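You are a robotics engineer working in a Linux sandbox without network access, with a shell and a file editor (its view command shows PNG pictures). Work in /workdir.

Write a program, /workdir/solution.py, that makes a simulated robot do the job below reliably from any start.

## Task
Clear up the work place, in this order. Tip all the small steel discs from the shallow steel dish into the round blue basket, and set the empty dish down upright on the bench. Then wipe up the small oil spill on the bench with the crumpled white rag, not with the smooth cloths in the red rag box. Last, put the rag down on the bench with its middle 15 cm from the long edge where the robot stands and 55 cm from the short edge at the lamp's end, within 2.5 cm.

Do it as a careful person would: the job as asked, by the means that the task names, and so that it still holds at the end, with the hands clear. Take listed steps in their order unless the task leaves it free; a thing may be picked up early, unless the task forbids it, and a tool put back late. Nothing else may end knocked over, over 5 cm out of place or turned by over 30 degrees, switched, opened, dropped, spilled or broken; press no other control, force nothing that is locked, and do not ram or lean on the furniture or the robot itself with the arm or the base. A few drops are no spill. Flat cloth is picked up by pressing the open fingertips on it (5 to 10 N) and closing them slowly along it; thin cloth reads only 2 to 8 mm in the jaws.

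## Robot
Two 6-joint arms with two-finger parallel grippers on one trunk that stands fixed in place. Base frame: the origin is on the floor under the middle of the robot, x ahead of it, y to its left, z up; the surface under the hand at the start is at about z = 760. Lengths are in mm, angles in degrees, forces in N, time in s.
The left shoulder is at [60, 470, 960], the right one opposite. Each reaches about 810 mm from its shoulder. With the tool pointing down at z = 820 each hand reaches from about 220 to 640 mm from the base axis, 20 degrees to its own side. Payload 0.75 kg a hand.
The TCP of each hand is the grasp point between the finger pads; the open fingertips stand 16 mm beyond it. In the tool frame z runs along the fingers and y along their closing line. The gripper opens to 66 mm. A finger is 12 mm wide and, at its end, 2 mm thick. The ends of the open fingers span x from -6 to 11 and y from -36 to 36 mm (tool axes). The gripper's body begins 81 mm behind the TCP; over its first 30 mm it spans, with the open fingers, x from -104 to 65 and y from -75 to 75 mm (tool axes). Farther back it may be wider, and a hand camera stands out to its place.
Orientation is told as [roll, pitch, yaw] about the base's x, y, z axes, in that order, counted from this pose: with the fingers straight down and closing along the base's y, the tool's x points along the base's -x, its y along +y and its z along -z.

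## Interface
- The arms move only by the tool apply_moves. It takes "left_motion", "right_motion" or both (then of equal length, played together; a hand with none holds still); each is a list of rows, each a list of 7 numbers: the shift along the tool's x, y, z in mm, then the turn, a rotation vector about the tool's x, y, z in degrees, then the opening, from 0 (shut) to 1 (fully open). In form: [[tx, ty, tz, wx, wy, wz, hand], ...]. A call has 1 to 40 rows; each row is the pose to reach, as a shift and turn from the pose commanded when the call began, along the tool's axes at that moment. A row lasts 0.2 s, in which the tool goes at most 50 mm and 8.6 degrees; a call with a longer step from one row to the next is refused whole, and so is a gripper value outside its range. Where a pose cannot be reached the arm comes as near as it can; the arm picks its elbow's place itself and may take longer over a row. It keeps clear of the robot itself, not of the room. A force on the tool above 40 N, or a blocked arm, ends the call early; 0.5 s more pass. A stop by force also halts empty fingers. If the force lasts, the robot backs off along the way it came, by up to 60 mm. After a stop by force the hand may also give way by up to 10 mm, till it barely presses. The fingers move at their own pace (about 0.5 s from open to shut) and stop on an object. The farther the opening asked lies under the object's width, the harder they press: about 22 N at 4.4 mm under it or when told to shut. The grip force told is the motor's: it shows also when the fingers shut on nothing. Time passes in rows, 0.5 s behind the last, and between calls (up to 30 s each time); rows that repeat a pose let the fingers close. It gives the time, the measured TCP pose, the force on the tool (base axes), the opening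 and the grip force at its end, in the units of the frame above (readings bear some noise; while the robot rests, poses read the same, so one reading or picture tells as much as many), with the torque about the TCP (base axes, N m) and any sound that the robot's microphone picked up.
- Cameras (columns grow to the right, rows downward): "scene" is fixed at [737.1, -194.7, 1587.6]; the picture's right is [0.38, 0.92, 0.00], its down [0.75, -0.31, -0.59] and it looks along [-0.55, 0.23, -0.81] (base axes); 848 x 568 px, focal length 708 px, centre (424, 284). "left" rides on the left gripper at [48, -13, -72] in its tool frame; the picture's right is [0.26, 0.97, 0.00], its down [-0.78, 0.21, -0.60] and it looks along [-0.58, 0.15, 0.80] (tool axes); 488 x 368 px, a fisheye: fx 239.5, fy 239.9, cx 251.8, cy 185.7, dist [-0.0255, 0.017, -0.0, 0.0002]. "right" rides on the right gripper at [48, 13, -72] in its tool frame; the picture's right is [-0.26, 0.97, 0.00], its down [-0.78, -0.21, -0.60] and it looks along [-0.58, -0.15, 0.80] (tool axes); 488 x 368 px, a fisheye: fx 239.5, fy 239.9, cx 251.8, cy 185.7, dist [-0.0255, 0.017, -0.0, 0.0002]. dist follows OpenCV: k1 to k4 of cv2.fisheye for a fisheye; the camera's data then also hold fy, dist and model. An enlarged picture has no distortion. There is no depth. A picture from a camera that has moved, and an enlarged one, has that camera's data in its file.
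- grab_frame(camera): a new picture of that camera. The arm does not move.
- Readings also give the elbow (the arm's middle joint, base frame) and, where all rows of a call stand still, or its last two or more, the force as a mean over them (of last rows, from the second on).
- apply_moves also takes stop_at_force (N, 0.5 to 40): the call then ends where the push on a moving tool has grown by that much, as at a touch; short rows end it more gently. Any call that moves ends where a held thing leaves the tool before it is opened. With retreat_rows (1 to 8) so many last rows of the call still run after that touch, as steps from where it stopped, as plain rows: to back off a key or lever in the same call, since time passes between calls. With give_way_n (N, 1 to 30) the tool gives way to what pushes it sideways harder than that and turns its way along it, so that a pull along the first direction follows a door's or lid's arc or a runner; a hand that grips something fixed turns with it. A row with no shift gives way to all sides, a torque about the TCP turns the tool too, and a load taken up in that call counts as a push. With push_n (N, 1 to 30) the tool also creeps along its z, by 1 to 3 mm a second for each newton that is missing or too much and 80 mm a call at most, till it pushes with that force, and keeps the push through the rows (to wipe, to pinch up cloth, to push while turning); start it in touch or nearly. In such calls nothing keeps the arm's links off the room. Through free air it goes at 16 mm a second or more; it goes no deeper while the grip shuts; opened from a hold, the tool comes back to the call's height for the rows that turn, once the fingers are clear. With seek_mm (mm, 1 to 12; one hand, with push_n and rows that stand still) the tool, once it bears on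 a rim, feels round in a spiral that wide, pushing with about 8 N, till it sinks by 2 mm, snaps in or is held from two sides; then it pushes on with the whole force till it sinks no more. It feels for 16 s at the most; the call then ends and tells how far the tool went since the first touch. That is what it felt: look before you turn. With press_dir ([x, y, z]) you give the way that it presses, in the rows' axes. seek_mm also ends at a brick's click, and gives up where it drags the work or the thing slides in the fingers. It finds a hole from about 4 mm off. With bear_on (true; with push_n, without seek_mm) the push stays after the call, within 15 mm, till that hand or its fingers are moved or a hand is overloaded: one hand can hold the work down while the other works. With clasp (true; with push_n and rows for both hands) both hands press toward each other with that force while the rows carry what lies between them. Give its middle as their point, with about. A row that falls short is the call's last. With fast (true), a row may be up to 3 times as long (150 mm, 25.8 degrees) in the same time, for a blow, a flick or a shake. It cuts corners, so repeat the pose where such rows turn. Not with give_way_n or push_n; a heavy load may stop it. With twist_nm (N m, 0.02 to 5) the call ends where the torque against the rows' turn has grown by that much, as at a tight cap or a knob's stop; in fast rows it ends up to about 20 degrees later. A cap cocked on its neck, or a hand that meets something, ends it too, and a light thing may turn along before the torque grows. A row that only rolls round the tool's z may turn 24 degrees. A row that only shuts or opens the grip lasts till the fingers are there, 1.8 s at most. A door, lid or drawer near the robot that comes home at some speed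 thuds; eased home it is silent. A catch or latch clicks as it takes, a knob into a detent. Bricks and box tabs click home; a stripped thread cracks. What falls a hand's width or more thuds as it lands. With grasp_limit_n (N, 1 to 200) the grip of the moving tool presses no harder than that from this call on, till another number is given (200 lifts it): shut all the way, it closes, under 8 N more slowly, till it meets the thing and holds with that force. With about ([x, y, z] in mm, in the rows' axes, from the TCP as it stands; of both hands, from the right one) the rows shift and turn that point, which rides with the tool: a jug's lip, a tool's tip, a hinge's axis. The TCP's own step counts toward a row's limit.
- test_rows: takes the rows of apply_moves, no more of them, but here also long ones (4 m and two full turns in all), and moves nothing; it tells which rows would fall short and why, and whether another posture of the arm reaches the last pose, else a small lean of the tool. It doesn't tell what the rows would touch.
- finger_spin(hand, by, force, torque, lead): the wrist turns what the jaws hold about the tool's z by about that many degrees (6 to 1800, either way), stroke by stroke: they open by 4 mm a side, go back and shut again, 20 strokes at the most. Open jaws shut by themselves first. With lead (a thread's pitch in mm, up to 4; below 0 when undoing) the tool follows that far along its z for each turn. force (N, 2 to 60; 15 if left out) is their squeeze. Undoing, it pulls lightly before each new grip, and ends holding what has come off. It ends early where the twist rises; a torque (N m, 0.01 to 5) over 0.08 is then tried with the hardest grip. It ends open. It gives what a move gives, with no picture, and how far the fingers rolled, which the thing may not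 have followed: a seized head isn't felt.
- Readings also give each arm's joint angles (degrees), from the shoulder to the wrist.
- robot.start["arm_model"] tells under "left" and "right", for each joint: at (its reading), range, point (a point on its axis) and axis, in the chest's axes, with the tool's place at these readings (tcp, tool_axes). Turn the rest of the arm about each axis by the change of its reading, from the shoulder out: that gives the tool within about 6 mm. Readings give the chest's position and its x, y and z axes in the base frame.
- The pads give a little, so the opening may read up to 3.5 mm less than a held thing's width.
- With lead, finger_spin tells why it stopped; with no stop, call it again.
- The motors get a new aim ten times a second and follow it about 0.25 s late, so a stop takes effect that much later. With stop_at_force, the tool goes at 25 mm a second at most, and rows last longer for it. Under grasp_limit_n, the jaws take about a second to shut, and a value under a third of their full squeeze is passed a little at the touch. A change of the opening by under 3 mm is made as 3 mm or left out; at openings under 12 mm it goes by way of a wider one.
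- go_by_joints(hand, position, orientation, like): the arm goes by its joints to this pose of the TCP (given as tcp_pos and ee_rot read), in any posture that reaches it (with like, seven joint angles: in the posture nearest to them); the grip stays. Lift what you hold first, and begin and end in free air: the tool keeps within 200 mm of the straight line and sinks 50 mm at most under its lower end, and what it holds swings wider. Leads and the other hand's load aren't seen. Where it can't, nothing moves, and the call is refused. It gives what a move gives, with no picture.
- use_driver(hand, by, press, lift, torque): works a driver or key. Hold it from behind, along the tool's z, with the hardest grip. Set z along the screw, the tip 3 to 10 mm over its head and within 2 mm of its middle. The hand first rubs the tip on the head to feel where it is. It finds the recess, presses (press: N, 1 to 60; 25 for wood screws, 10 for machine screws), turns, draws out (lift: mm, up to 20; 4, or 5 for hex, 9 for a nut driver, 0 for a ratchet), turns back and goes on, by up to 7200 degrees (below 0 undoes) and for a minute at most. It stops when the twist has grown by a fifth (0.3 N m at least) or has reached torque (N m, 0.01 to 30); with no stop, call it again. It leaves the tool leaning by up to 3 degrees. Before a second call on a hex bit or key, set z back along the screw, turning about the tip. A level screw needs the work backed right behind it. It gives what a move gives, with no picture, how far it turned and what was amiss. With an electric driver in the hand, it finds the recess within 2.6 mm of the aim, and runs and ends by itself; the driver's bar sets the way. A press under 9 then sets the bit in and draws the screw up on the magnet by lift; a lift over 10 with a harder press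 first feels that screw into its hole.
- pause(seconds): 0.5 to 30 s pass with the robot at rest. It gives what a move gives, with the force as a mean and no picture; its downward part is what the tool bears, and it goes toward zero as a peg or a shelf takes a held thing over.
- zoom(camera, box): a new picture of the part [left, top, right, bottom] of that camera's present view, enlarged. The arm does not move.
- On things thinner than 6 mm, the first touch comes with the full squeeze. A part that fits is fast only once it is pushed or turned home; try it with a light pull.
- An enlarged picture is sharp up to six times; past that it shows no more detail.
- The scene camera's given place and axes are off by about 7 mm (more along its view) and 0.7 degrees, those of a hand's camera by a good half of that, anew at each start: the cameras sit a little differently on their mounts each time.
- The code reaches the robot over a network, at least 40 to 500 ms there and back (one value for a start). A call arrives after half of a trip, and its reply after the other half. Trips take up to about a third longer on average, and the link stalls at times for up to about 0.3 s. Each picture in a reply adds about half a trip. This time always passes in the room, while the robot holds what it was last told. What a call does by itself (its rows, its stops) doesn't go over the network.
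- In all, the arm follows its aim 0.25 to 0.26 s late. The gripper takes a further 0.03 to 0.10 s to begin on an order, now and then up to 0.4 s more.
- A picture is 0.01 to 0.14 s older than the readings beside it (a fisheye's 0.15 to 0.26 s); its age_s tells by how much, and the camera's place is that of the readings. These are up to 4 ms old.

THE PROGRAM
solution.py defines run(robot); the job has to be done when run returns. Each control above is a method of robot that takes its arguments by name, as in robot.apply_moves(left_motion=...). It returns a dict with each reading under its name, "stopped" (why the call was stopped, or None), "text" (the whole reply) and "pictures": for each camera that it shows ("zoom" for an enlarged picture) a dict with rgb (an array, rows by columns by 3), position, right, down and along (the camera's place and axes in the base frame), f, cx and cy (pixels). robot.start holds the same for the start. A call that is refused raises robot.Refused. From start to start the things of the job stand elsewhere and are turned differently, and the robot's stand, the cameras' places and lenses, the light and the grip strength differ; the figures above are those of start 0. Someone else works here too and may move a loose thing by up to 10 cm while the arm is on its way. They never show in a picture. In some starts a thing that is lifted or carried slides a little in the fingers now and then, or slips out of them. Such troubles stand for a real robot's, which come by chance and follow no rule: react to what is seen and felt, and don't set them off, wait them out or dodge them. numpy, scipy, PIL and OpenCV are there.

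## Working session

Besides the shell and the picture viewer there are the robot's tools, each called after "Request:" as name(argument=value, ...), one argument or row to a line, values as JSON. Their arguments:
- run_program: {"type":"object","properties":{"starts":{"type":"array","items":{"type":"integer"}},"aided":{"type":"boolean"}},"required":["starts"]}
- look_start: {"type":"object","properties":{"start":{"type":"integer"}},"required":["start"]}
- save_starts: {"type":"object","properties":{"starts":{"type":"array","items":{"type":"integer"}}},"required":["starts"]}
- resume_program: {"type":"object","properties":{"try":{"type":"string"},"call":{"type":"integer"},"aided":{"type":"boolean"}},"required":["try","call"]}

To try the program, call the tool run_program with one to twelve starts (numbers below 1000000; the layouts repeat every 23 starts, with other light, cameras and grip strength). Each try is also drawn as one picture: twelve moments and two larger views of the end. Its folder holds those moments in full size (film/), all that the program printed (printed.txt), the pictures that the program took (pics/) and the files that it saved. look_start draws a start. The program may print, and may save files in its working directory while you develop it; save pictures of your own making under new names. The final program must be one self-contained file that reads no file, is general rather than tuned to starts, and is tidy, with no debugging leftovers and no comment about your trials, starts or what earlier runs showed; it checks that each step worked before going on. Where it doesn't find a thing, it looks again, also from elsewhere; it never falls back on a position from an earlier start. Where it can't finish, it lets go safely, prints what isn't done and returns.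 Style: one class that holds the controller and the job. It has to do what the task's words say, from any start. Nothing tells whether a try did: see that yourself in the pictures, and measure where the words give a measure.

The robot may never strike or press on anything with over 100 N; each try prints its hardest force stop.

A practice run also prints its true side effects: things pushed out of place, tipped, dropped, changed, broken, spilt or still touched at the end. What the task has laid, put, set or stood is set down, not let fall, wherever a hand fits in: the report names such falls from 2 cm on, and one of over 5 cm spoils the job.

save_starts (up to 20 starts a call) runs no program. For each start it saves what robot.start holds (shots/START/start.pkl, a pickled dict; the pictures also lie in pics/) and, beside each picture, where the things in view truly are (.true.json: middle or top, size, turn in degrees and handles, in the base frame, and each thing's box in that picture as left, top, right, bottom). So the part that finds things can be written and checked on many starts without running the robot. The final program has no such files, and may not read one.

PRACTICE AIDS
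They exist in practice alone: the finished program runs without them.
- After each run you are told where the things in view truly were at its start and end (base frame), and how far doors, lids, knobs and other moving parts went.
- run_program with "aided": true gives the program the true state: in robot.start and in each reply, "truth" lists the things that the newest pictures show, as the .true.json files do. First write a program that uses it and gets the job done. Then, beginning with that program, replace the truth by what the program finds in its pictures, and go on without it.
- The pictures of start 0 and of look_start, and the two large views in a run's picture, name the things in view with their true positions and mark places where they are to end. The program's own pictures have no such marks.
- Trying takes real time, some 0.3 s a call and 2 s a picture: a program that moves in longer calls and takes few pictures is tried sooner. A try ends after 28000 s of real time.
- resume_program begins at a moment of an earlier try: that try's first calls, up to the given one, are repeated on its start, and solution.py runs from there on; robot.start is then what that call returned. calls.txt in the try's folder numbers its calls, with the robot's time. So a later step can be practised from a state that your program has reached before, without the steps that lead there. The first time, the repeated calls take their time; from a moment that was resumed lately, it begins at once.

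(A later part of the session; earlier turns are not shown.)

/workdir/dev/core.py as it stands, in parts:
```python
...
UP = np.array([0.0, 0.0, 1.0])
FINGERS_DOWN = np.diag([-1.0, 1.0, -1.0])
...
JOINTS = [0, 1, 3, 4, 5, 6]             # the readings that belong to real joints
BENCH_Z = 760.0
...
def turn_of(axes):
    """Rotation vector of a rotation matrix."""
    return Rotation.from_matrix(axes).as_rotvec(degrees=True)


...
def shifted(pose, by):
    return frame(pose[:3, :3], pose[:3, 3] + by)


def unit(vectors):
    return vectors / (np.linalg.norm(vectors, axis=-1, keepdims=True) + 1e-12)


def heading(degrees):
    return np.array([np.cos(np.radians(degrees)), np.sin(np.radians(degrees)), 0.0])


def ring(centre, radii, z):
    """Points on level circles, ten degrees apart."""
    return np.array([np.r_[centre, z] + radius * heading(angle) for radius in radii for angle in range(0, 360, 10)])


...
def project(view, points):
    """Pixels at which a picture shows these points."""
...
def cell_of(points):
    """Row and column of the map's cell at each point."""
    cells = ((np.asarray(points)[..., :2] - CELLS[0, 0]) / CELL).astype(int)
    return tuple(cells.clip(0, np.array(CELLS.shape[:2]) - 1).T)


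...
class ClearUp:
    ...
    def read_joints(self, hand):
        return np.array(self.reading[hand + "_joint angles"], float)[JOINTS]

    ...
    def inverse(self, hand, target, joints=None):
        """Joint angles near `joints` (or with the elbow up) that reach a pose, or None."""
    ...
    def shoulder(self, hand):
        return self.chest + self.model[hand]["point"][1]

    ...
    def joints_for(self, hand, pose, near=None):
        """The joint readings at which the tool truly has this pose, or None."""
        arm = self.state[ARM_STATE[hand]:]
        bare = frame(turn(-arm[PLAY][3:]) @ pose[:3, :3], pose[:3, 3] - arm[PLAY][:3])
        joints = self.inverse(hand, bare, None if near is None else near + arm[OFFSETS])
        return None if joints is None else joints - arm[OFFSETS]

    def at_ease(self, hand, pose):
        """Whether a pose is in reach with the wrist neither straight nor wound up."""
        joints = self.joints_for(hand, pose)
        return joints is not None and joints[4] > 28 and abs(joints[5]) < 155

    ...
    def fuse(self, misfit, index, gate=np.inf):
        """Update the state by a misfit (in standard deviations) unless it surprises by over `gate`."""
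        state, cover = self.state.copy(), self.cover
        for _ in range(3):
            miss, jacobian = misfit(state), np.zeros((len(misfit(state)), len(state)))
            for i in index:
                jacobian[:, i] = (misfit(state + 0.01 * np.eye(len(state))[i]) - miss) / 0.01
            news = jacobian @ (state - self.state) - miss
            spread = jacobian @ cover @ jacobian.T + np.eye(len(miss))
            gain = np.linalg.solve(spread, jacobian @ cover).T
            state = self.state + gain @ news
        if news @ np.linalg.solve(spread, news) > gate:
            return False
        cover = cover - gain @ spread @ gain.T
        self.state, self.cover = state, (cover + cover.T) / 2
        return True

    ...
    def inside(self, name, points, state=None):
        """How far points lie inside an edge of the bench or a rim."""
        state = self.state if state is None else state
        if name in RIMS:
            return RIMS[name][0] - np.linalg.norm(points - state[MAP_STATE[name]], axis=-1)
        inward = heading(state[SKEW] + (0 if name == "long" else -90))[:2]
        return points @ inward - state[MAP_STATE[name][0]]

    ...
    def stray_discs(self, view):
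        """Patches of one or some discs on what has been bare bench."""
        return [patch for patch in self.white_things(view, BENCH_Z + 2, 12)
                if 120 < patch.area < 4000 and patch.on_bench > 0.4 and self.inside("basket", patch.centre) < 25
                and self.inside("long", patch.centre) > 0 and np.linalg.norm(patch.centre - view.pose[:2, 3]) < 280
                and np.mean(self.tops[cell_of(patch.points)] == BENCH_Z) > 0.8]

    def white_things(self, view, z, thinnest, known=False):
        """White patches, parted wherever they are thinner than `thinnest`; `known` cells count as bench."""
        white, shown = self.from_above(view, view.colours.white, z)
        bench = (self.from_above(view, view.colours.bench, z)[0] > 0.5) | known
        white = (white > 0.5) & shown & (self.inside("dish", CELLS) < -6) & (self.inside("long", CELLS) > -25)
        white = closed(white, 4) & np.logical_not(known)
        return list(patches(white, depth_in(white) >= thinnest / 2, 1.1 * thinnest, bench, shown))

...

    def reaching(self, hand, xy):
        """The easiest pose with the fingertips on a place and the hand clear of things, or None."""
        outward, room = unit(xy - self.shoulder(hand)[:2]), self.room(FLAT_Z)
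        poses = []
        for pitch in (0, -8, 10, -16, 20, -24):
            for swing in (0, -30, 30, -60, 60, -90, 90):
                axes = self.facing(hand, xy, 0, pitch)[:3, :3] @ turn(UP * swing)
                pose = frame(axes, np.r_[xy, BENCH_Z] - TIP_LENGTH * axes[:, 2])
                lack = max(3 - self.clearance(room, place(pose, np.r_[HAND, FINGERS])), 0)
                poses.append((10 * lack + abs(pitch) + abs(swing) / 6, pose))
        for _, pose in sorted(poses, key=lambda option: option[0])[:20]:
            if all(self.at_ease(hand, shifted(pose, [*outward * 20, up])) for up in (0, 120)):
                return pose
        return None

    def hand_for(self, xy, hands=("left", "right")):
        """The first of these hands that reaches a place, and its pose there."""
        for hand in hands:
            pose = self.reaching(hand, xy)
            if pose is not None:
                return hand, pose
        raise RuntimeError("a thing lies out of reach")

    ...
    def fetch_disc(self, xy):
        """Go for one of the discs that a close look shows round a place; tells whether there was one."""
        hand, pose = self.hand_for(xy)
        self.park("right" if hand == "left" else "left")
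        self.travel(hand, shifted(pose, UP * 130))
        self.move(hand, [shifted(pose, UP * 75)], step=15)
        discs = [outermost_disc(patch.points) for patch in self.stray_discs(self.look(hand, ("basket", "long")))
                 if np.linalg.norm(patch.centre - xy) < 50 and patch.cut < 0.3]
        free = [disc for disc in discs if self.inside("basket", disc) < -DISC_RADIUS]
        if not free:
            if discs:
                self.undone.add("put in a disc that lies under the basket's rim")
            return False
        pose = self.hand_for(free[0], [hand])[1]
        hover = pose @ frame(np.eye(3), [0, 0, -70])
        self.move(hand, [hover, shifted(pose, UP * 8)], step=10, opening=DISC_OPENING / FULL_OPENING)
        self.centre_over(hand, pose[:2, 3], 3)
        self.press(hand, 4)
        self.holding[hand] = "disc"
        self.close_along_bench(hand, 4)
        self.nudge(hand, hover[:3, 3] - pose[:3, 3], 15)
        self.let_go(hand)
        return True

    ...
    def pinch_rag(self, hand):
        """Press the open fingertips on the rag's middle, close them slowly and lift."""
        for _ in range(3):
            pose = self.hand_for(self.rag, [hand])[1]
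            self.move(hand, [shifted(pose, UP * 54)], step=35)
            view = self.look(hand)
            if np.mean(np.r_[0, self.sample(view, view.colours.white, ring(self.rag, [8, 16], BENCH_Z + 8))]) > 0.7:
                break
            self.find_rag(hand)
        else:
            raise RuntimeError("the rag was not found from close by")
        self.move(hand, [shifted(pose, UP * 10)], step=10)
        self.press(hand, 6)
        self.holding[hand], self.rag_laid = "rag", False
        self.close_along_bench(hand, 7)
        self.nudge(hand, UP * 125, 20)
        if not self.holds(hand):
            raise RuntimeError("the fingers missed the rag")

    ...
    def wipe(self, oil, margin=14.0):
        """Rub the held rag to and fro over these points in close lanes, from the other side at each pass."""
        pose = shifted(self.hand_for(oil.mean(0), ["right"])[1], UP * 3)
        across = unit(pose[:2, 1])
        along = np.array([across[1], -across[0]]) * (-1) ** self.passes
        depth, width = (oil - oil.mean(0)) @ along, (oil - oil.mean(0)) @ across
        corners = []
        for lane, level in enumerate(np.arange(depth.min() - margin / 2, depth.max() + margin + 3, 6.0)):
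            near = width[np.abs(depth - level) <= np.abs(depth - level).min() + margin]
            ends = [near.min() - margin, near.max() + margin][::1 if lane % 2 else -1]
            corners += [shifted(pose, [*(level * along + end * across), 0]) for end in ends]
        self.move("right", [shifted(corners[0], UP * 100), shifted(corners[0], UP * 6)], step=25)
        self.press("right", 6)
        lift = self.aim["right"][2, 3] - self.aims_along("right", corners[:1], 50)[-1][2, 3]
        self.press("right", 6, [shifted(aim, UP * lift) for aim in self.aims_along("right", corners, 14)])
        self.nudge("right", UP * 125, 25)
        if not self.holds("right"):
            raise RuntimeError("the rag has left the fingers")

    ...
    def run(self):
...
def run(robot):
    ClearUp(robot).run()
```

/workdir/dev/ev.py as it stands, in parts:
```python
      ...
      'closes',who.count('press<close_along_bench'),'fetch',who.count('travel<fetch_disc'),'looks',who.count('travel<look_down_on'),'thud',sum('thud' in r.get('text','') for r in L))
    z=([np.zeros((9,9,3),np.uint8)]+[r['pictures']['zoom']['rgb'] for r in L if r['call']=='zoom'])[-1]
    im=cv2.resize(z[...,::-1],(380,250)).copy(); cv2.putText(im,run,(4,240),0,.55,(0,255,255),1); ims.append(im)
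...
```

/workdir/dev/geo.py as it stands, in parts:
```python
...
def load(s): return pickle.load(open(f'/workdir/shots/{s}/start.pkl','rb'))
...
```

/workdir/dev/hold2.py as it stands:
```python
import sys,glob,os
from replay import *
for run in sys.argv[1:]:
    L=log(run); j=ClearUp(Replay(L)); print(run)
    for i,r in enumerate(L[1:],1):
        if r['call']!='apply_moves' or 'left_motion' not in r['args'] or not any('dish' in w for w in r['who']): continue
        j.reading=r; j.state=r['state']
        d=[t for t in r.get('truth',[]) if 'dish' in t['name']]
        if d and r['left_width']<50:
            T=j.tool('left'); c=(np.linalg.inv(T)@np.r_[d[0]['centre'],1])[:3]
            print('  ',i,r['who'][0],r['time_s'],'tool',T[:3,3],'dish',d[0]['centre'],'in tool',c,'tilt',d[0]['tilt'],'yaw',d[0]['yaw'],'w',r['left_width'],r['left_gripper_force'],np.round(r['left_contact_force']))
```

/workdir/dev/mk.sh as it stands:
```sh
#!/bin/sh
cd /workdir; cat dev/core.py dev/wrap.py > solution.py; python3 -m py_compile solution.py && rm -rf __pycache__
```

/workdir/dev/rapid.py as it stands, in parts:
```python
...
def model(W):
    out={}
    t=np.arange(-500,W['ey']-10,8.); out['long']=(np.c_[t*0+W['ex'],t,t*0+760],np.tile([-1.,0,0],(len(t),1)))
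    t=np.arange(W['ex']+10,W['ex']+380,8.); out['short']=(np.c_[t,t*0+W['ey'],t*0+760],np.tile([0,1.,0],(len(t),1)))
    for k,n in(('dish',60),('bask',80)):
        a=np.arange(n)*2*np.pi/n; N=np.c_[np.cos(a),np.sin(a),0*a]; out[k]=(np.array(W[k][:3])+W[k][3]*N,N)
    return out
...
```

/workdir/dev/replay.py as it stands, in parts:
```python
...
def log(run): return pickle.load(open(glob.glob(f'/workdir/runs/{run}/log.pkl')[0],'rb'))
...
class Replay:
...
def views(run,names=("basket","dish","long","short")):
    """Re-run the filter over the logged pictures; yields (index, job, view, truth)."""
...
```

```bash
cd /workdir/dev && cat replay.py; python3 - <<'EOF'
s=open('ev.py').read()
s=s.replace("z=[r['pictures']['zoom']['rgb'] for r in L if r['call']=='zoom'][-1]","z=([np.zeros((9,9,3),np.uint8)]+[r['pictures']['zoom']['rgb'] for r in L if r['call']=='zoom'])[-1]")
open('ev.py','w').write(s)
EOF
python3 ev.py 019
```

```text
import pickle,glob,numpy as np,core
from core import *
np.set_printoptions(precision=1,suppress=True,linewidth=200)
def log(run): return pickle.load(open(glob.glob(f'/workdir/runs/{run}/log.pkl')[0],'rb'))
class End(Exception): pass
class Replay:
    Refused=KeyError
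    def __init__(s,L): s.L=L; s.start=L[0]; s.i=0
    def __getattr__(s,n):
        def f(**a):
            s.i+=1
            if s.i>=len(s.L) or s.L[s.i]['call']!=n: raise End(f'{s.i} {n}')
            return s.L[s.i]
        return f
def views(run,names=("basket","dish","long","short")):
    """Re-run the filter over the logged pictures; yields (index, job, view, truth)."""
    L=log(run); j=ClearUp(Replay(L))
    for h in ARM_STATE: yield 0,j,j.take_in(h,L[0]['pictures'][h],('basket','dish','long')),L[0].get('truth')
    for i,r in enumerate(L[1:],1):
        if 'left_tcp_pos' in r:
            j.reading=r
            for h in ARM_STATE: j.opening[h]=1 if r[h+'_width']>64 else r[h+'_width']/66
        if r['call']=='grab_frame' and r['args']['camera']!='scene':
            h=r['args']['camera']; held=h=='left' and j.opening[h]<.2
            yield i,j,j.take_in(h,r['pictures'][h],[n for n in names if not(held and n=='dish')]),r.get('truth')
        if r['call']=='zoom' and r['args']['camera']!='scene': yield i,j,j.view_of(r['args']['camera'],r['pictures']['zoom']),r.get('truth')
019_start24 rag err [ 7. 15.] discs seen in basket 10 passes 3 pinches 2 closes 2 fetch 0 looks 8 thud 1
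019_start26 rag err [ 0. -2.] discs seen in basket 10 passes 3 pinches 2 closes 3 fetch 0 looks 8 thud 1
019_start27 rag err [4. 1.] discs seen in basket 10 passes 3 pinches 2 closes 3 fetch 0 looks 8 thud 1
019_start29 rag err [ 4. 12.] discs seen in basket 10 passes 3 pinches 2 closes 2 fetch 0 looks 8 thud 1
019_start39 rag err [4. 5.] discs seen in basket 10 passes 3 pinches 2 closes 3 fetch 0 looks 8 thud 1
019_start40 rag err [-1.  0.] discs seen in basket 10 passes 3 pinches 2 closes 2 fetch 0 looks 8 thud 1
019_start41 rag err [-2. -2.] discs seen in basket 10 passes 3 pinches 2 closes 2 fetch 0 looks 8 thud 1
019_start42 rag err [ -82. -336.] discs seen in basket 10 passes 0 pinches 4 closes 4 fetch 0 looks 19 thud 1
019_start43 rag err [7. 9.] discs seen in basket 10 passes 3 pinches 2 closes 2 fetch 0 looks 8 thud 1
019_start44 rag err [7. 2.] discs seen in basket 10 passes 3 pinches 2 closes 2 fetch 0 looks 8 thud 1
019_start45 rag err [-4. 16.] discs seen in basket 10 passes 3 pinches 2 closes 2 fetch 0 looks 8 thud 1
019_start46 rag err [-5.  3.] discs seen in basket 10 passes 3 pinches 2 closes 2 fetch 1 looks 8 thud 1
```

```bash
cd /workdir/dev && cat > t_42.py <<'EOF'
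from replay import *
L=log('019_start42'); j=ClearUp(Replay(L))
orig=j.joint_path
def jp(hand,poses,near):
    r=orig(hand,poses,near)
    if r is None and j.robot.i>70:
        print('fail at',j.robot.i,[p[:3,3].round() for p in poses],'near',near)
        for p in poses: print(j.joints_for(hand,p,near), j.joints_for(hand,p))
        print(np.array(j.model[hand]['range'])[JOINTS].T, turn_of(poses[0][:3,:3]@FINGERS_DOWN))
        raise End
    return r
j.joint_path=jp
try: j.run()
except End as e: print('end',e)
print(j.spill.centre,j.spill.area,j.spill.points.min(0),j.spill.points.max(0))
ims=[L[i]['pictures']['right']['rgb'] for i in (121,124,131,138,156,163)]
cv2.imwrite('t.png',np.vstack([np.hstack(ims[:3]),np.hstack(ims[3:])])[...,::-1])
EOF
python3 t_42.py
```

```text
fail at 76 [array([380.,  26., 779.])] near [55.7 60.9 43.7  2.9 74.4 -5.2]
None None
[[-175. -104.    2. -175. -105. -175.]
 [ 175.   70.  178.  175.  126.  175.]] [ 0.   0.  59.4]
end 
[337.8  -0.4] 2164.0 [316. -34.] [358.  30.]
```

View /workdir/dev/t.png

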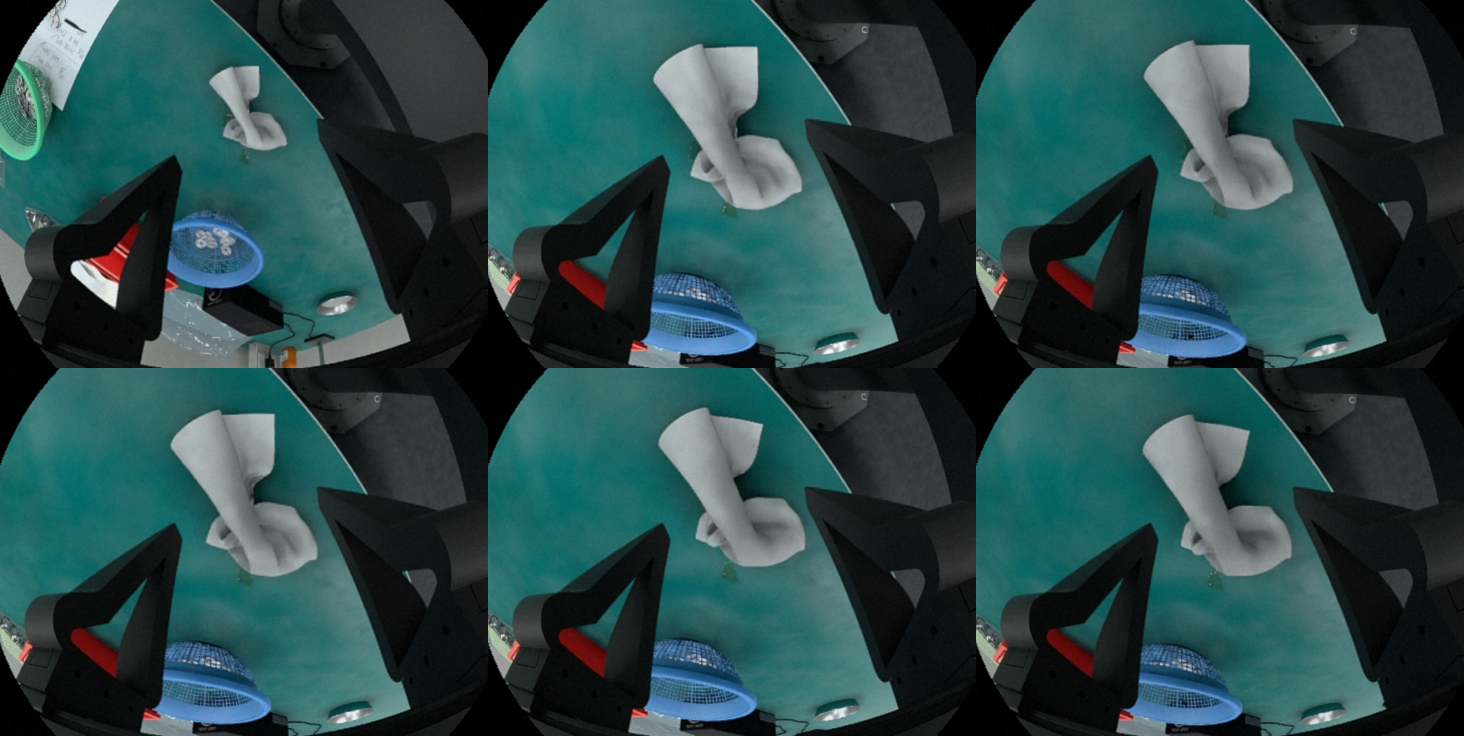

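```bash
cd /workdir && python3 - <<'EOF'
p='dev/core.py'; s=open(p).read()
def rep(a,b,n=1):
    global s
    assert s.count(a)==n,(a,s.count(a))
    s=s.replace(a,b)
rep('''    def reaching(self, hand, xy):
        """The easiest pose with the fingertips on a place and the hand clear of things, or None."""''',
'''    def reaching(self, hand, xy, spare):
        """The easiest pose with the fingertips on a place, the hand clear of things and reach to spare, or None."""''')
rep('[*outward * 20, up]','[*outward * spare, up]')
rep('''    def hand_for(self, xy, hands=("left", "right")):''','''    def hand_for(self, xy, hands=("left", "right"), spare=20.0):''')
rep('pose = self.reaching(hand, xy)','pose = self.reaching(hand, xy, spare)')
rep('''        pose = shifted(self.hand_for(oil.mean(0), ["right"])[1], UP * 3)
''','''        outward = unit(oil.mean(0) - self.shoulder("right")[:2])
        pose = self.hand_for(oil.mean(0), ["right"], np.max((oil - oil.mean(0)) @ outward) + 2 * margin)[1]
''')
rep('[*(level * along + end * across), 0])','[*(level * along + end * across), 3])')
rep('ring(self.rag, [8, 16], BENCH_Z + 8))]) > 0.7','ring(self.rag, [8, 16], BENCH_Z + 8))]) > least')
rep('''        for _ in range(3):
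            pose = self.hand_for(self.rag, [hand])[1]
''','''        for least in (0.7, 0.45, 0.2):
            pose = self.hand_for(self.rag, [hand])[1]
''')
open(p,'w').write(s)
EOF
cd dev; ls; python3 - <<'EOF'
import glob,json,pickle,numpy as np,collections
d=collections.defaultdict(list)
for s in range(23):
    for f in glob.glob(f'/workdir/shots/{s}/**/*.true.json',recursive=True):
        t=json.load(open(f))
        t=t if isinstance(t,list) else t.get('things',t)
        b=[x for x in t if x['name']=='blue basket']
        if b: d[tuple(np.round(np.array(b[0]['centre'][:2])-[445,40]))].append(s); break
print(dict(d))
EOF
```

```text
camerr.py
core.py
core_018.py
core_v1.py
ev.py
fing.py
geo.py
h.png
hold.py
hold2.py
jm.py
kin.py
lib0.py
m0.png
m12.png
m18.png
m6.png
mk.sh
moved.py
pose.py
rapid.py
replay.py
sheet.py
summ.py
t.png
t_42.py
t_col.py
t_core.py
t_d.py
t_hold.py
t_in.py
t_o2.py
t_oil.py
t_pour.py
t_pour2.py
t_pour3.py
t_r2.py
t_r3.py
t_rag.py
t_sp.py
t_v.py
tex.py
tips.py
wrap.py
{(np.float64(0.0), np.float64(0.0)): [0, 1, 2, 3, 4, 5, 6, 7, 8, 10, 11, 13, 16, 17, 22], (np.float64(50.0), np.float64(50.0)): [9, 19], (np.float64(100.0), np.float64(0.0)): [12, 18], (np.float64(0.0), np.float64(50.0)): [14, 20, 21], (np.float64(50.0), np.float64(0.0)): [15]}
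```

```bash
cd /workdir/dev && cat > t_w.py <<'EOF'
from replay import *
import sys
rng=np.random.default_rng(0)
for run in ('019_start42','019_start41','018_start32','019_start24'):
    L=log(run); j=ClearUp(Replay(L)); 
    def stop(*a): raise End
    w=j.wipe; j.wipe=stop
    try: j.run()
    except End as e: print(run,'at',j.robot.i,e)
    if j.spill is None: continue
    # dry robot: moves are perfect
    def play(hand,aims,openings=None,**o):
        aim=aims[-1]; q=j.inverse(hand,aim,j.read_joints(hand)); j.aim[hand]=aim
        r=dict(j.reading); r[hand+'_tcp_pos']=aim[:3,3]; r[hand+'_ee_rot']=Rotation.from_matrix(aim[:3,:3]@FINGERS_DOWN).as_euler('xyz',degrees=True)
        if q is not None: r[hand+'_joint angles']=np.insert(q,2,0)
        j.reading=r
    j.play=play; hf=j.hand_for; got=[]
    def hand_for(*a):
        r=hf(*a); got.append(np.degrees(np.arccos(-r[1][2,2])).round()); return r
    j.hand_for=hand_for
    r0,a0=j.reading,dict(j.aim); res=[]
    for k in range(24):
        j.reading,j.aim=r0,dict(a0); j.passes=k
        oil=j.spill.points+rng.uniform(-15,15,2)+([50,50] if k>=20 else 0)
        if k%3==0: oil=np.r_[oil,oil.mean(0)+60*heading(rng.uniform(0,360))[:2]+rng.normal(0,3,(20,2))]
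        try: w(oil); res.append(int(got[-1]))
        except RuntimeError as e: res.append(str(e))
    print(res)
EOF
python3 t_w.py
```

```text
019_start42 at 74 
[16, 8, 8, 8, 8, 16, 8, 8, 8, 16, 8, 8, 16, 8, 8, 8, 8, 8, 16, 8, 'a thing lies out of reach', 'a thing lies out of reach', 24, 24]
019_start41 at 68 
[8, 0, 0, 8, 0, 0, 0, 0, 8, 0, 0, 8, 0, 0, 8, 0, 0, 8, 8, 8, 24, 16, 'a thing lies out of reach', 24]
018_start32 at 28 28 apply_moves
019_start24 at 66 
[0, 0, 0, 0, 0, 0, 0, 0, 0, 0, 0, 0, 0, 0, 0, 0, 0, 0, 0, 0, 8, 0, 8, 8]
```

```bash
cd /workdir && python3 - <<'EOF'
p='dev/core.py'; s=open(p).read()
def rep(a,b,n=1):
    global s
    assert s.count(a)==n,(a,s.count(a))
    s=s.replace(a,b)
rep('''        for _, pose in sorted(poses, key=lambda option: option[0])[:20]:
            if all(self.at_ease(hand, shifted(pose, [*outward * spare, up])) for up in (0, 120)):
                return pose
''','''        poses.sort(key=lambda option: option[0])
        for cost, pose in poses:
            if cost < poses[0][0] + 60 and all(self.at_ease(hand, shifted(pose, [*outward * spare, up]))
                                               for up in (0, 120)):
                return pose
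''')
rep('for pitch in (0, -8, 10, -16, 20, -24):','for pitch in (0, -8, 10, -16, 20, -24, -32):')
open(p,'w').write(s)
EOF
cd dev; python3 t_w.py; python3 ev.py 019 >/dev/null; python3 hold2.py 019_start42 019_start46 019_start44 | cut -c1-200; grep -n "strays\|fetch" ../runs/019_start46/log.txt | cut -c1-200
```

```text
019_start42 at 74 
[16, 8, 8, 8, 8, 16, 8, 8, 8, 16, 8, 8, 16, 8, 8, 8, 8, 8, 16, 8, 32, 'a thing lies out of reach', 24, 24]
019_start41 at 68 
[8, 0, 0, 8, 0, 0, 0, 0, 8, 0, 0, 8, 0, 0, 8, 0, 0, 8, 8, 8, 24, 16, 32, 24]
018_start32 at 28 28 apply_moves
019_start24 at 66 
[0, 0, 0, 0, 0, 0, 0, 0, 0, 0, 0, 0, 0, 0, 0, 0, 0, 0, 0, 0, 8, 0, 8, 8]
019_start42
   24 grasp_dish 32.6 tool [332.  194.3 824.2] dish [297.0, 133.0, 772.0] in tool [ -0.8 -42.3  76.9] tilt 0 yaw -2.0 w 43.9 0.0 [ 4. -2.  6.]
   27 nudge 36.4 tool [319.6 181.8 787.2] dish [297.0, 133.0, 772.0] in tool [ -5.2 -42.6  35.8] tilt 0 yaw -2.0 w 43.9 0.1 [-9.  8.  5.]
   28 set_jaws 38.0 tool [319.6 180.2 786.9] dish [297.0, 133.0, 772.0] in tool [ -4.2 -41.3  35.1] tilt 0 yaw -2.0 w 28.1 0.0 [-8.  6.  5.]
   29 press 40.0 tool [319.9 180.2 782. ] dish [297.0, 133.0, 772.0] in tool [ -4.1 -43.5  30.8] tilt 0 yaw -2.0 w 28.1 0.1 [-5.  4.  6.]
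   30 set_jaws 42.7 tool [321.3 179.  781.3] dish [297.0, 136.0, 773.0] in tool [ -0.6 -41.6  27.9] tilt 2 yaw -3.0 w 1.9 31.6 [-6.  3.  4.]
   31 pour 48.4 tool [402.3  65.5 906.9] dish [445.0, 55.0, 876.0] in tool [ -2.5 -46.8  26.3] tilt 41 yaw 117.0 w 1.9 31.7 [-15.  12.  -2.]
   33 pour 52.9 tool [480.6 129.1 942.8] dish [487.0, 88.0, 913.0] in tool [  0.5 -44.5  25.4] tilt 117 yaw 140.0 w 1.9 32.2 [-23.   7.   5.]
   34 pour 59.7 tool [324.3 177.  813.1] dish [300.0, 134.0, 806.0] in tool [ -0.5 -41.7  27.3] tilt 3 yaw -3.0 w 1.9 32.0 [ 5. -3.  6.]
   35 set_dish_down 63.7 tool [514.9 506.4 785.8] dish [470.0, 483.0, 780.0] in tool [  2.2 -42.8  27.6] tilt 4 yaw -33.0 w 1.9 31.8 [-21.  -4.   4.]
   36 press 65.8 tool [515.9 506.6 780.7] dish [471.0, 483.0, 775.0] in tool [  2.1 -42.9  27.5] tilt 4 yaw -33.0 w 1.9 31.6 [-21.  -3.   6.]
   37 set_jaws 68.7 tool [515.6 506.3 781.2] dish [471.0, 482.0, 772.0] in tool [  1.3 -41.4  30.7] tilt 0 yaw -33.0 w 26.9 0.1 [1. 0. 2.]
   38 set_dish_down 71.3 tool [538.5 520.6 890.8] dish [471.0, 482.0, 772.0] in tool [ -2.6 -13.1 141.3] tilt 0 yaw -33.0 w 27.8 0.0 [-6. -1. -9.]
019_start46
   21 grasp_dish 30.3 tool [302.5 156.7 823.3] dish [278.0, 94.0, 772.0] in tool [-10.8 -38.8  74.4] tilt 0 yaw 168.0 w 43.9 0.0 [ 1. -2.  6.]
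   24 nudge 34.4 tool [291.5 141.7 789. ] dish [278.0, 94.0, 772.0] in tool [-12.3 -36.9  35.2] tilt 0 yaw 168.0 w 43.9 0.1 [-6.  8.  6.]
   25 set_jaws 36.0 tool [291.2 140.8 788.6] dish [278.0, 94.0, 772.0] in tool [-12.1 -36.1  34.4] tilt 0 yaw 168.0 w 28.1 0.0 [-8.  9.  5.]
   26 press 38.1 tool [291.7 140.4 782.7] dish [278.0, 94.0, 772.0] in tool [-11.5 -38.5  29. ] tilt 0 yaw 168.0 w 28.1 0.1 [-5.  5.  6.]
   27 set_jaws 40.1 tool [292.4 138.6 783. ] dish [276.0, 96.0, 773.0] in tool [ -6.8 -37.   27.7] tilt 3 yaw 166.0 w 3.3 32.8 [-4.  4.  4.]
   28 pour 45.9 tool [346.3  15.3 914.3] dish [399.0, 0.0, 883.0] in tool [  1.8 -56.5  28.1] tilt 41 yaw -73.0 w 3.1 33.0 [ 0. -0.  3.]
   30 pour 50.5 tool [421.7  81.2 944.7] dish [438.0, 35.0, 918.0] in tool [ 11.  -48.6  25.1] tilt 117 yaw -34.0 w 3.1 32.6 [-14.   7.   4.]
   31 pour 57.0 tool [293.3 139.5 811.3] dish [276.0, 98.0, 802.0] in tool [ -5.9 -36.7  27. ] tilt 3 yaw 165.0 w 3.3 33.3 [ 3. -1.  5.]
   32 set_dish_down 61.0 tool [437.3 480.1 790.2] dish [418.0, 434.0, 783.0] in tool [ -6.4 -41.7  27.7] tilt 3 yaw 164.0 w 3.1 33.2 [-12.  -3.   4.]
   33 press 63.1 tool [438.5 481.5 784.8] dish [419.0, 436.0, 777.0] in tool [ -5.9 -41.1  28. ] tilt 3 yaw 164.0 w 3.1 32.9 [-8. -2.  5.]
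   34 set_jaws 65.4 tool [439.3 482.  784.7] dish [419.0, 435.0, 772.0] in tool [ -6.1 -40.5  33.2] tilt 0 yaw 164.0 w 27.4 0.1 [-10.  -2.   4.]
   35 set_dish_down 68.1 tool [449.3 503.1 903.6] dish [419.0, 435.0, 772.0] in tool [-13.3  -7.8 150.4] tilt 0 yaw 164.0 w 27.4 0.1 [-1. -1. -8.]
019_start44
   24 grasp_dish 33.6 tool [340.1 343.3 825.1] dish [340.0, 271.0, 772.0] in tool [ -0.2 -43.1  78.7] tilt 0 yaw 62.0 w 44.1 0.0 [ 2. -1.  6.]
   27 nudge 37.5 tool [338.1 325.6 788.9] dish [340.0, 271.0, 772.0] in tool [ -1.9 -42.4  38.3] tilt 0 yaw 62.0 w 44.1 0.0 [-8.  3.  7.]
   28 set_jaws 39.1 tool [338.5 325.8 788. ] dish [340.0, 271.0, 772.0] in tool [ -1.4 -42.9  37.7] tilt 0 yaw 62.0 w 27.9 0.1 [-8.  3.  5.]
   29 press 41.3 tool [338.4 325.5 783.5] dish [340.0, 271.0, 772.0] in tool [ -1.6 -44.6  33.4] tilt 0 yaw 62.0 w 27.9 0.0 [-8.  3.  6.]
   30 set_jaws 43.5 tool [340.2 325.  783.6] dish [333.0, 274.0, 774.0] in tool [  7.3 -42.2  30.2] tilt 4 yaw 55.0 w 2.3 33.6 [-10.   0.   5.]
   31 pour 48.4 tool [356.1  68.7 911. ] dish [398.0, 52.0, 881.0] in tool [  2.8 -45.8  28.8] tilt 40 yaw 139.0 w 2.3 33.9 [-6.  4.  2.]
   33 pour 53.0 tool [433.  133.2 942.7] dish [444.0, 87.0, 917.0] in tool [  7.7 -45.6  27.9] tilt 116 yaw 128.0 w 2.3 32.9 [-15.   5.   5.]
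   34 pour 58.9 tool [340.2 323.5 811.4] dish [332.0, 273.0, 802.0] in tool [  7.8 -42.   29.7] tilt 4 yaw 54.0 w 2.3 33.0 [ 2. -1.  5.]
   35 set_dish_down 61.9 tool [422.7 537.8 788.8] dish [415.0, 485.0, 781.0] in tool [  7.1 -44.6  29.6] tilt 4 yaw 54.0 w 2.1 32.6 [-11.  -5.   5.]
   36 press 64.0 tool [423.5 538.4 783.6] dish [416.0, 485.0, 775.0] in tool [  6.9 -44.8  30.5] tilt 4 yaw 54.0 w 2.3 32.4 [-6. -4.  4.]
   37 set_jaws 66.4 tool [423.5 538.4 783.3] dish [416.0, 484.0, 772.0] in tool [  6.8 -44.6  33.4] tilt 0 yaw 54.0 w 28.3 0.0 [-1. -1.  1.]
   38 set_dish_down 69.1 tool [422.6 563.9 901.1] dish [416.0, 484.0, 772.0] in tool [  1.3 -14.8 151.2] tilt 0 yaw 54.0 w 28.3 0.0 [ 1. -1. -8.]
37:#   strays []
40:#   strays []
43:#   strays [([263.0, -139.0], 1500)]
45:#51  90.8 [ 202] travel<fetch_disc        l true [ 262.  -131.3  899.2] read [266.7, -139.4, 909.3] F [ 2. -4.  5.] w 66.0 0.0  
46:#52  92.5 [ 204] fetch_disc<<genexpr>     l true [ 261.3 -131.3  844.8] read [266.2, -139.6, 855.0] F [ 1. -3.  6.] w 66.0 0.0  
48:#   strays []
```

View /workdir/dev/t.png

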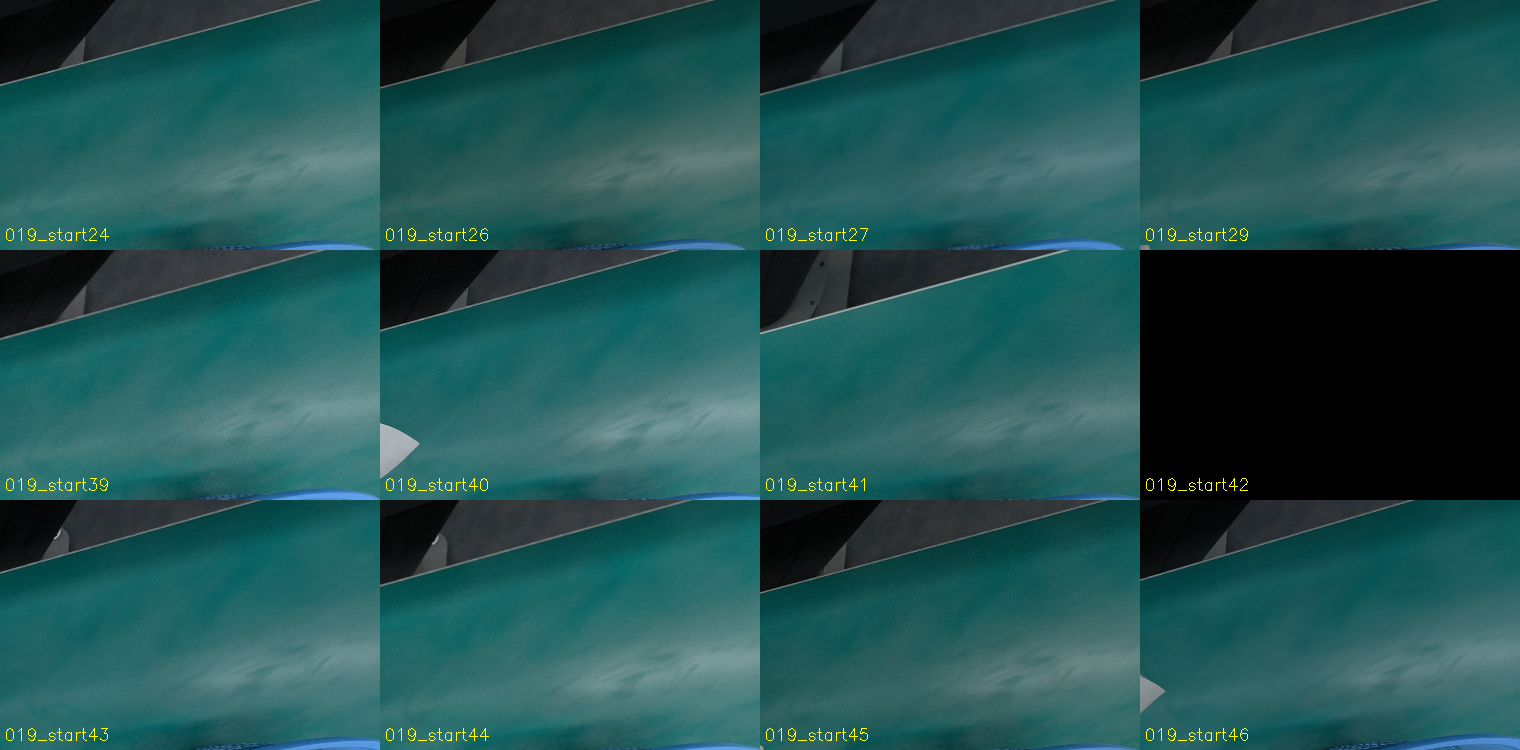

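```bash
cd /workdir/dev && sed -n 36,50p ../runs/019_start46/log.txt | cut -c1-150; cat > t_s.py <<'EOF'
from replay import *
ims=[]
for run in ('019_start46','018_start33','018_start35'):
    L=log(run); k=[i for i,r in enumerate(L) if 'fetch_disc' in r.get('who',[''])[-1]][0]
    row=[]
    for i,j,v,t in views(run):
        if k-3<i<k+5:
            im=v.rgb.copy()
            for p in j.white_things(v,BENCH_Z+2,12):
                if np.linalg.norm(p.centre-[290,-170])>160: continue
                bare=np.mean(j.tops[cell_of(p.points)] == BENCH_Z)
                print(run,i,p.centre,p.area,'on_bench %.2f cut %.2f bare %.2f'%(p.on_bench,p.cut,bare))
                c=np.random.randint(0,255,3).tolist()
                for q in project(v,np.c_[p.points,np.full(len(p.points),762)])[::3].astype(int): cv2.circle(im,tuple(q.tolist()),0,c)
            row.append(im)
        if i>k+5: break
    ims.append(np.hstack((row+[row[0]*0])[:2]))
cv2.imwrite('t.png',np.vstack(ims)[...,::-1])
EOF
python3 t_s.py
```

```text
   pic#43 left saw ['basket', 'long'] basket [431.3  38. ] dish [409.  434.9] goal [335.  269.9] skew -0.2
#   strays []
#44  81.5 [ 185] travel<look_down_on      l true [285.6  45.8 973.9] read [287.9, 37.5, 976.3] F [-10.  16.  -4.] w 66.0 0.1  
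   pic#46 left saw ['basket', 'long'] basket [430.9  38.5] dish [408.4 434.8] goal [334.4 269.7] skew -0.2
#   strays []
#47  85.1 [ 192] travel<look_down_on      l true [391.8  57.5 972.4] read [396.7, 50.0, 975.9] F [-16.  19.  -7.] w 66.0 0.0  
   pic#49 left saw ['basket', 'long'] basket [431.1  38.4] dish [408.5 434.6] goal [334.3 270.4] skew -0.1
#   strays [([263.0, -139.0], 1500)]
#50  88.6 [ 199] travel<park              r true [ 301.3 -328.8 1042.8] read [305.6, -332.8, 1044.2] F [12.  7.  7.] w 66.0 0.0  
#51  90.8 [ 202] travel<fetch_disc        l true [ 262.  -131.3  899.2] read [266.7, -139.4, 909.3] F [ 2. -4.  5.] w 66.0 0.0  
#52  92.5 [ 204] fetch_disc<<genexpr>     l true [ 261.3 -131.3  844.8] read [266.2, -139.6, 855.0] F [ 1. -3.  6.] w 66.0 0.0  
   pic#54 left saw ['long'] basket [431.   38.3] dish [408.6 434.4] goal [334.1 270. ] skew -0.1
#   strays []
#55  95.8 [ 211] nudge<rise               l true [ 259.8 -127.2  847.1] read [264.9, -136.0, 857.4] F [-4. 10. -5.] w 66.0 0.0  
#56  98.4 [ 214] travel<park              l true [ 302.1  327.  1043.2] read [309.4, 322.5, 1043.4] F [11. -8.  3.] w 66.0 0.1  
019_start46 49 [ 262.9 -139.3] 1504.0 on_bench 0.57 cut 0.41 bare 0.88
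019_start46 54 [ 320.6 -265. ] 33204.0 on_bench 0.65 cut 0.35 bare 0.21
018_start33 48 [ 272.1 -129.4] 1048.0 on_bench 0.58 cut 0.39 bare 0.91
018_start33 53 [ 314.1 -175.6] 13236.0 on_bench 0.68 cut 0.32 bare 0.27
```

View /workdir/dev/t.png

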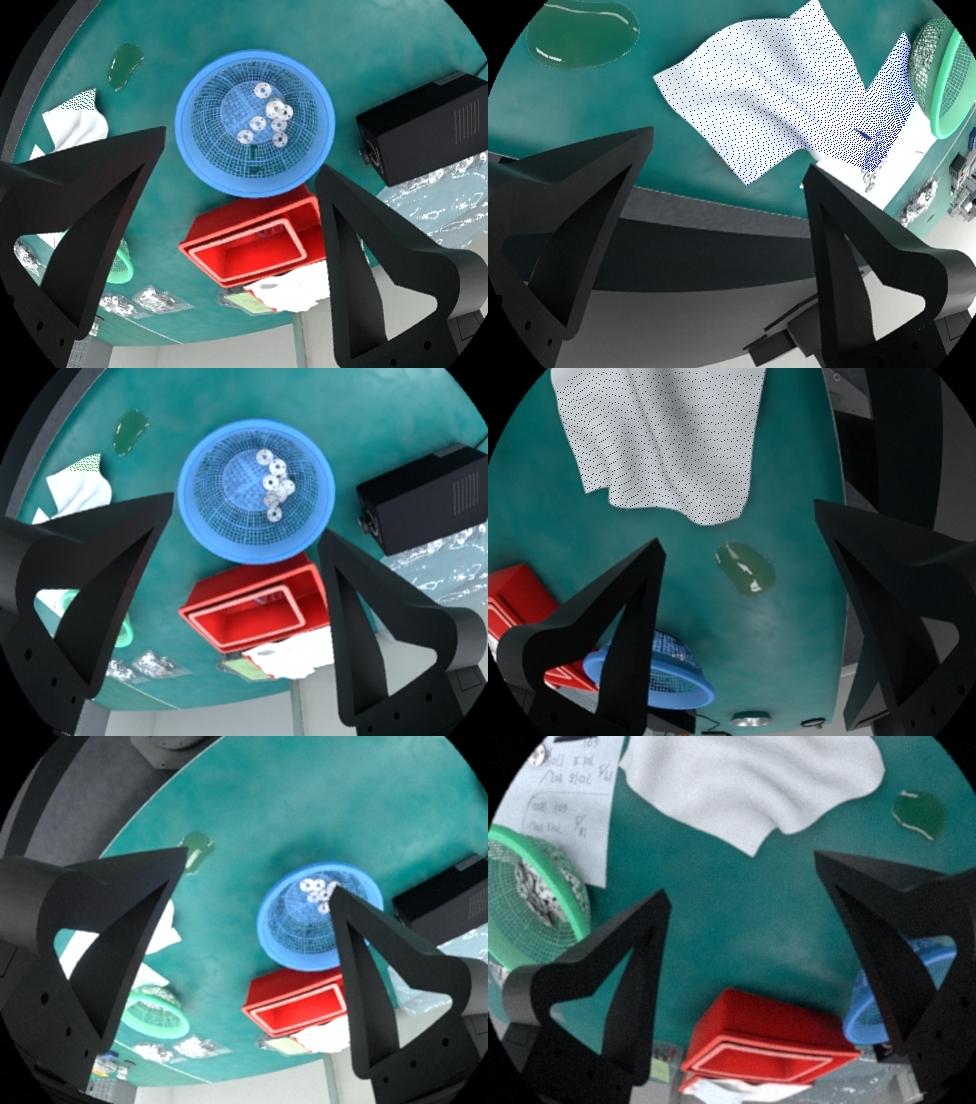

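```bash
cd /workdir && python3 - <<'EOF'
p='dev/core.py'; s=open(p).read()
def rep(a,b,n=1):
    global s
    assert s.count(a)==n,(a,s.count(a))
    s=s.replace(a,b)
rep('''                if 120 < patch.area < 4000 and patch.on_bench > 0.4 and self.inside("basket", patch.centre) < 25
                and self.inside("long", patch.centre) > 0 and np.linalg.norm(patch.centre - view.pose[:2, 3]) < 280
                and np.mean''','''                if 120 < patch.area < 4000 and patch.on_bench > 0.4 and patch.cut < 0.3
                and self.inside("basket", patch.centre) < 25 and self.inside("long", patch.centre) > 0
                and np.linalg.norm(patch.centre - view.pose[:2, 3]) < 280
                and np.mean''')
rep('if np.linalg.norm(patch.centre - xy) < 50 and patch.cut < 0.3]','if np.linalg.norm(patch.centre - xy) < 50]')
open(p,'w').write(s)
EOF
awk 'length>120{print FILENAME": "FNR": "length}' dev/core.py; sh dev/mk.sh
```

```text
(no output)
```

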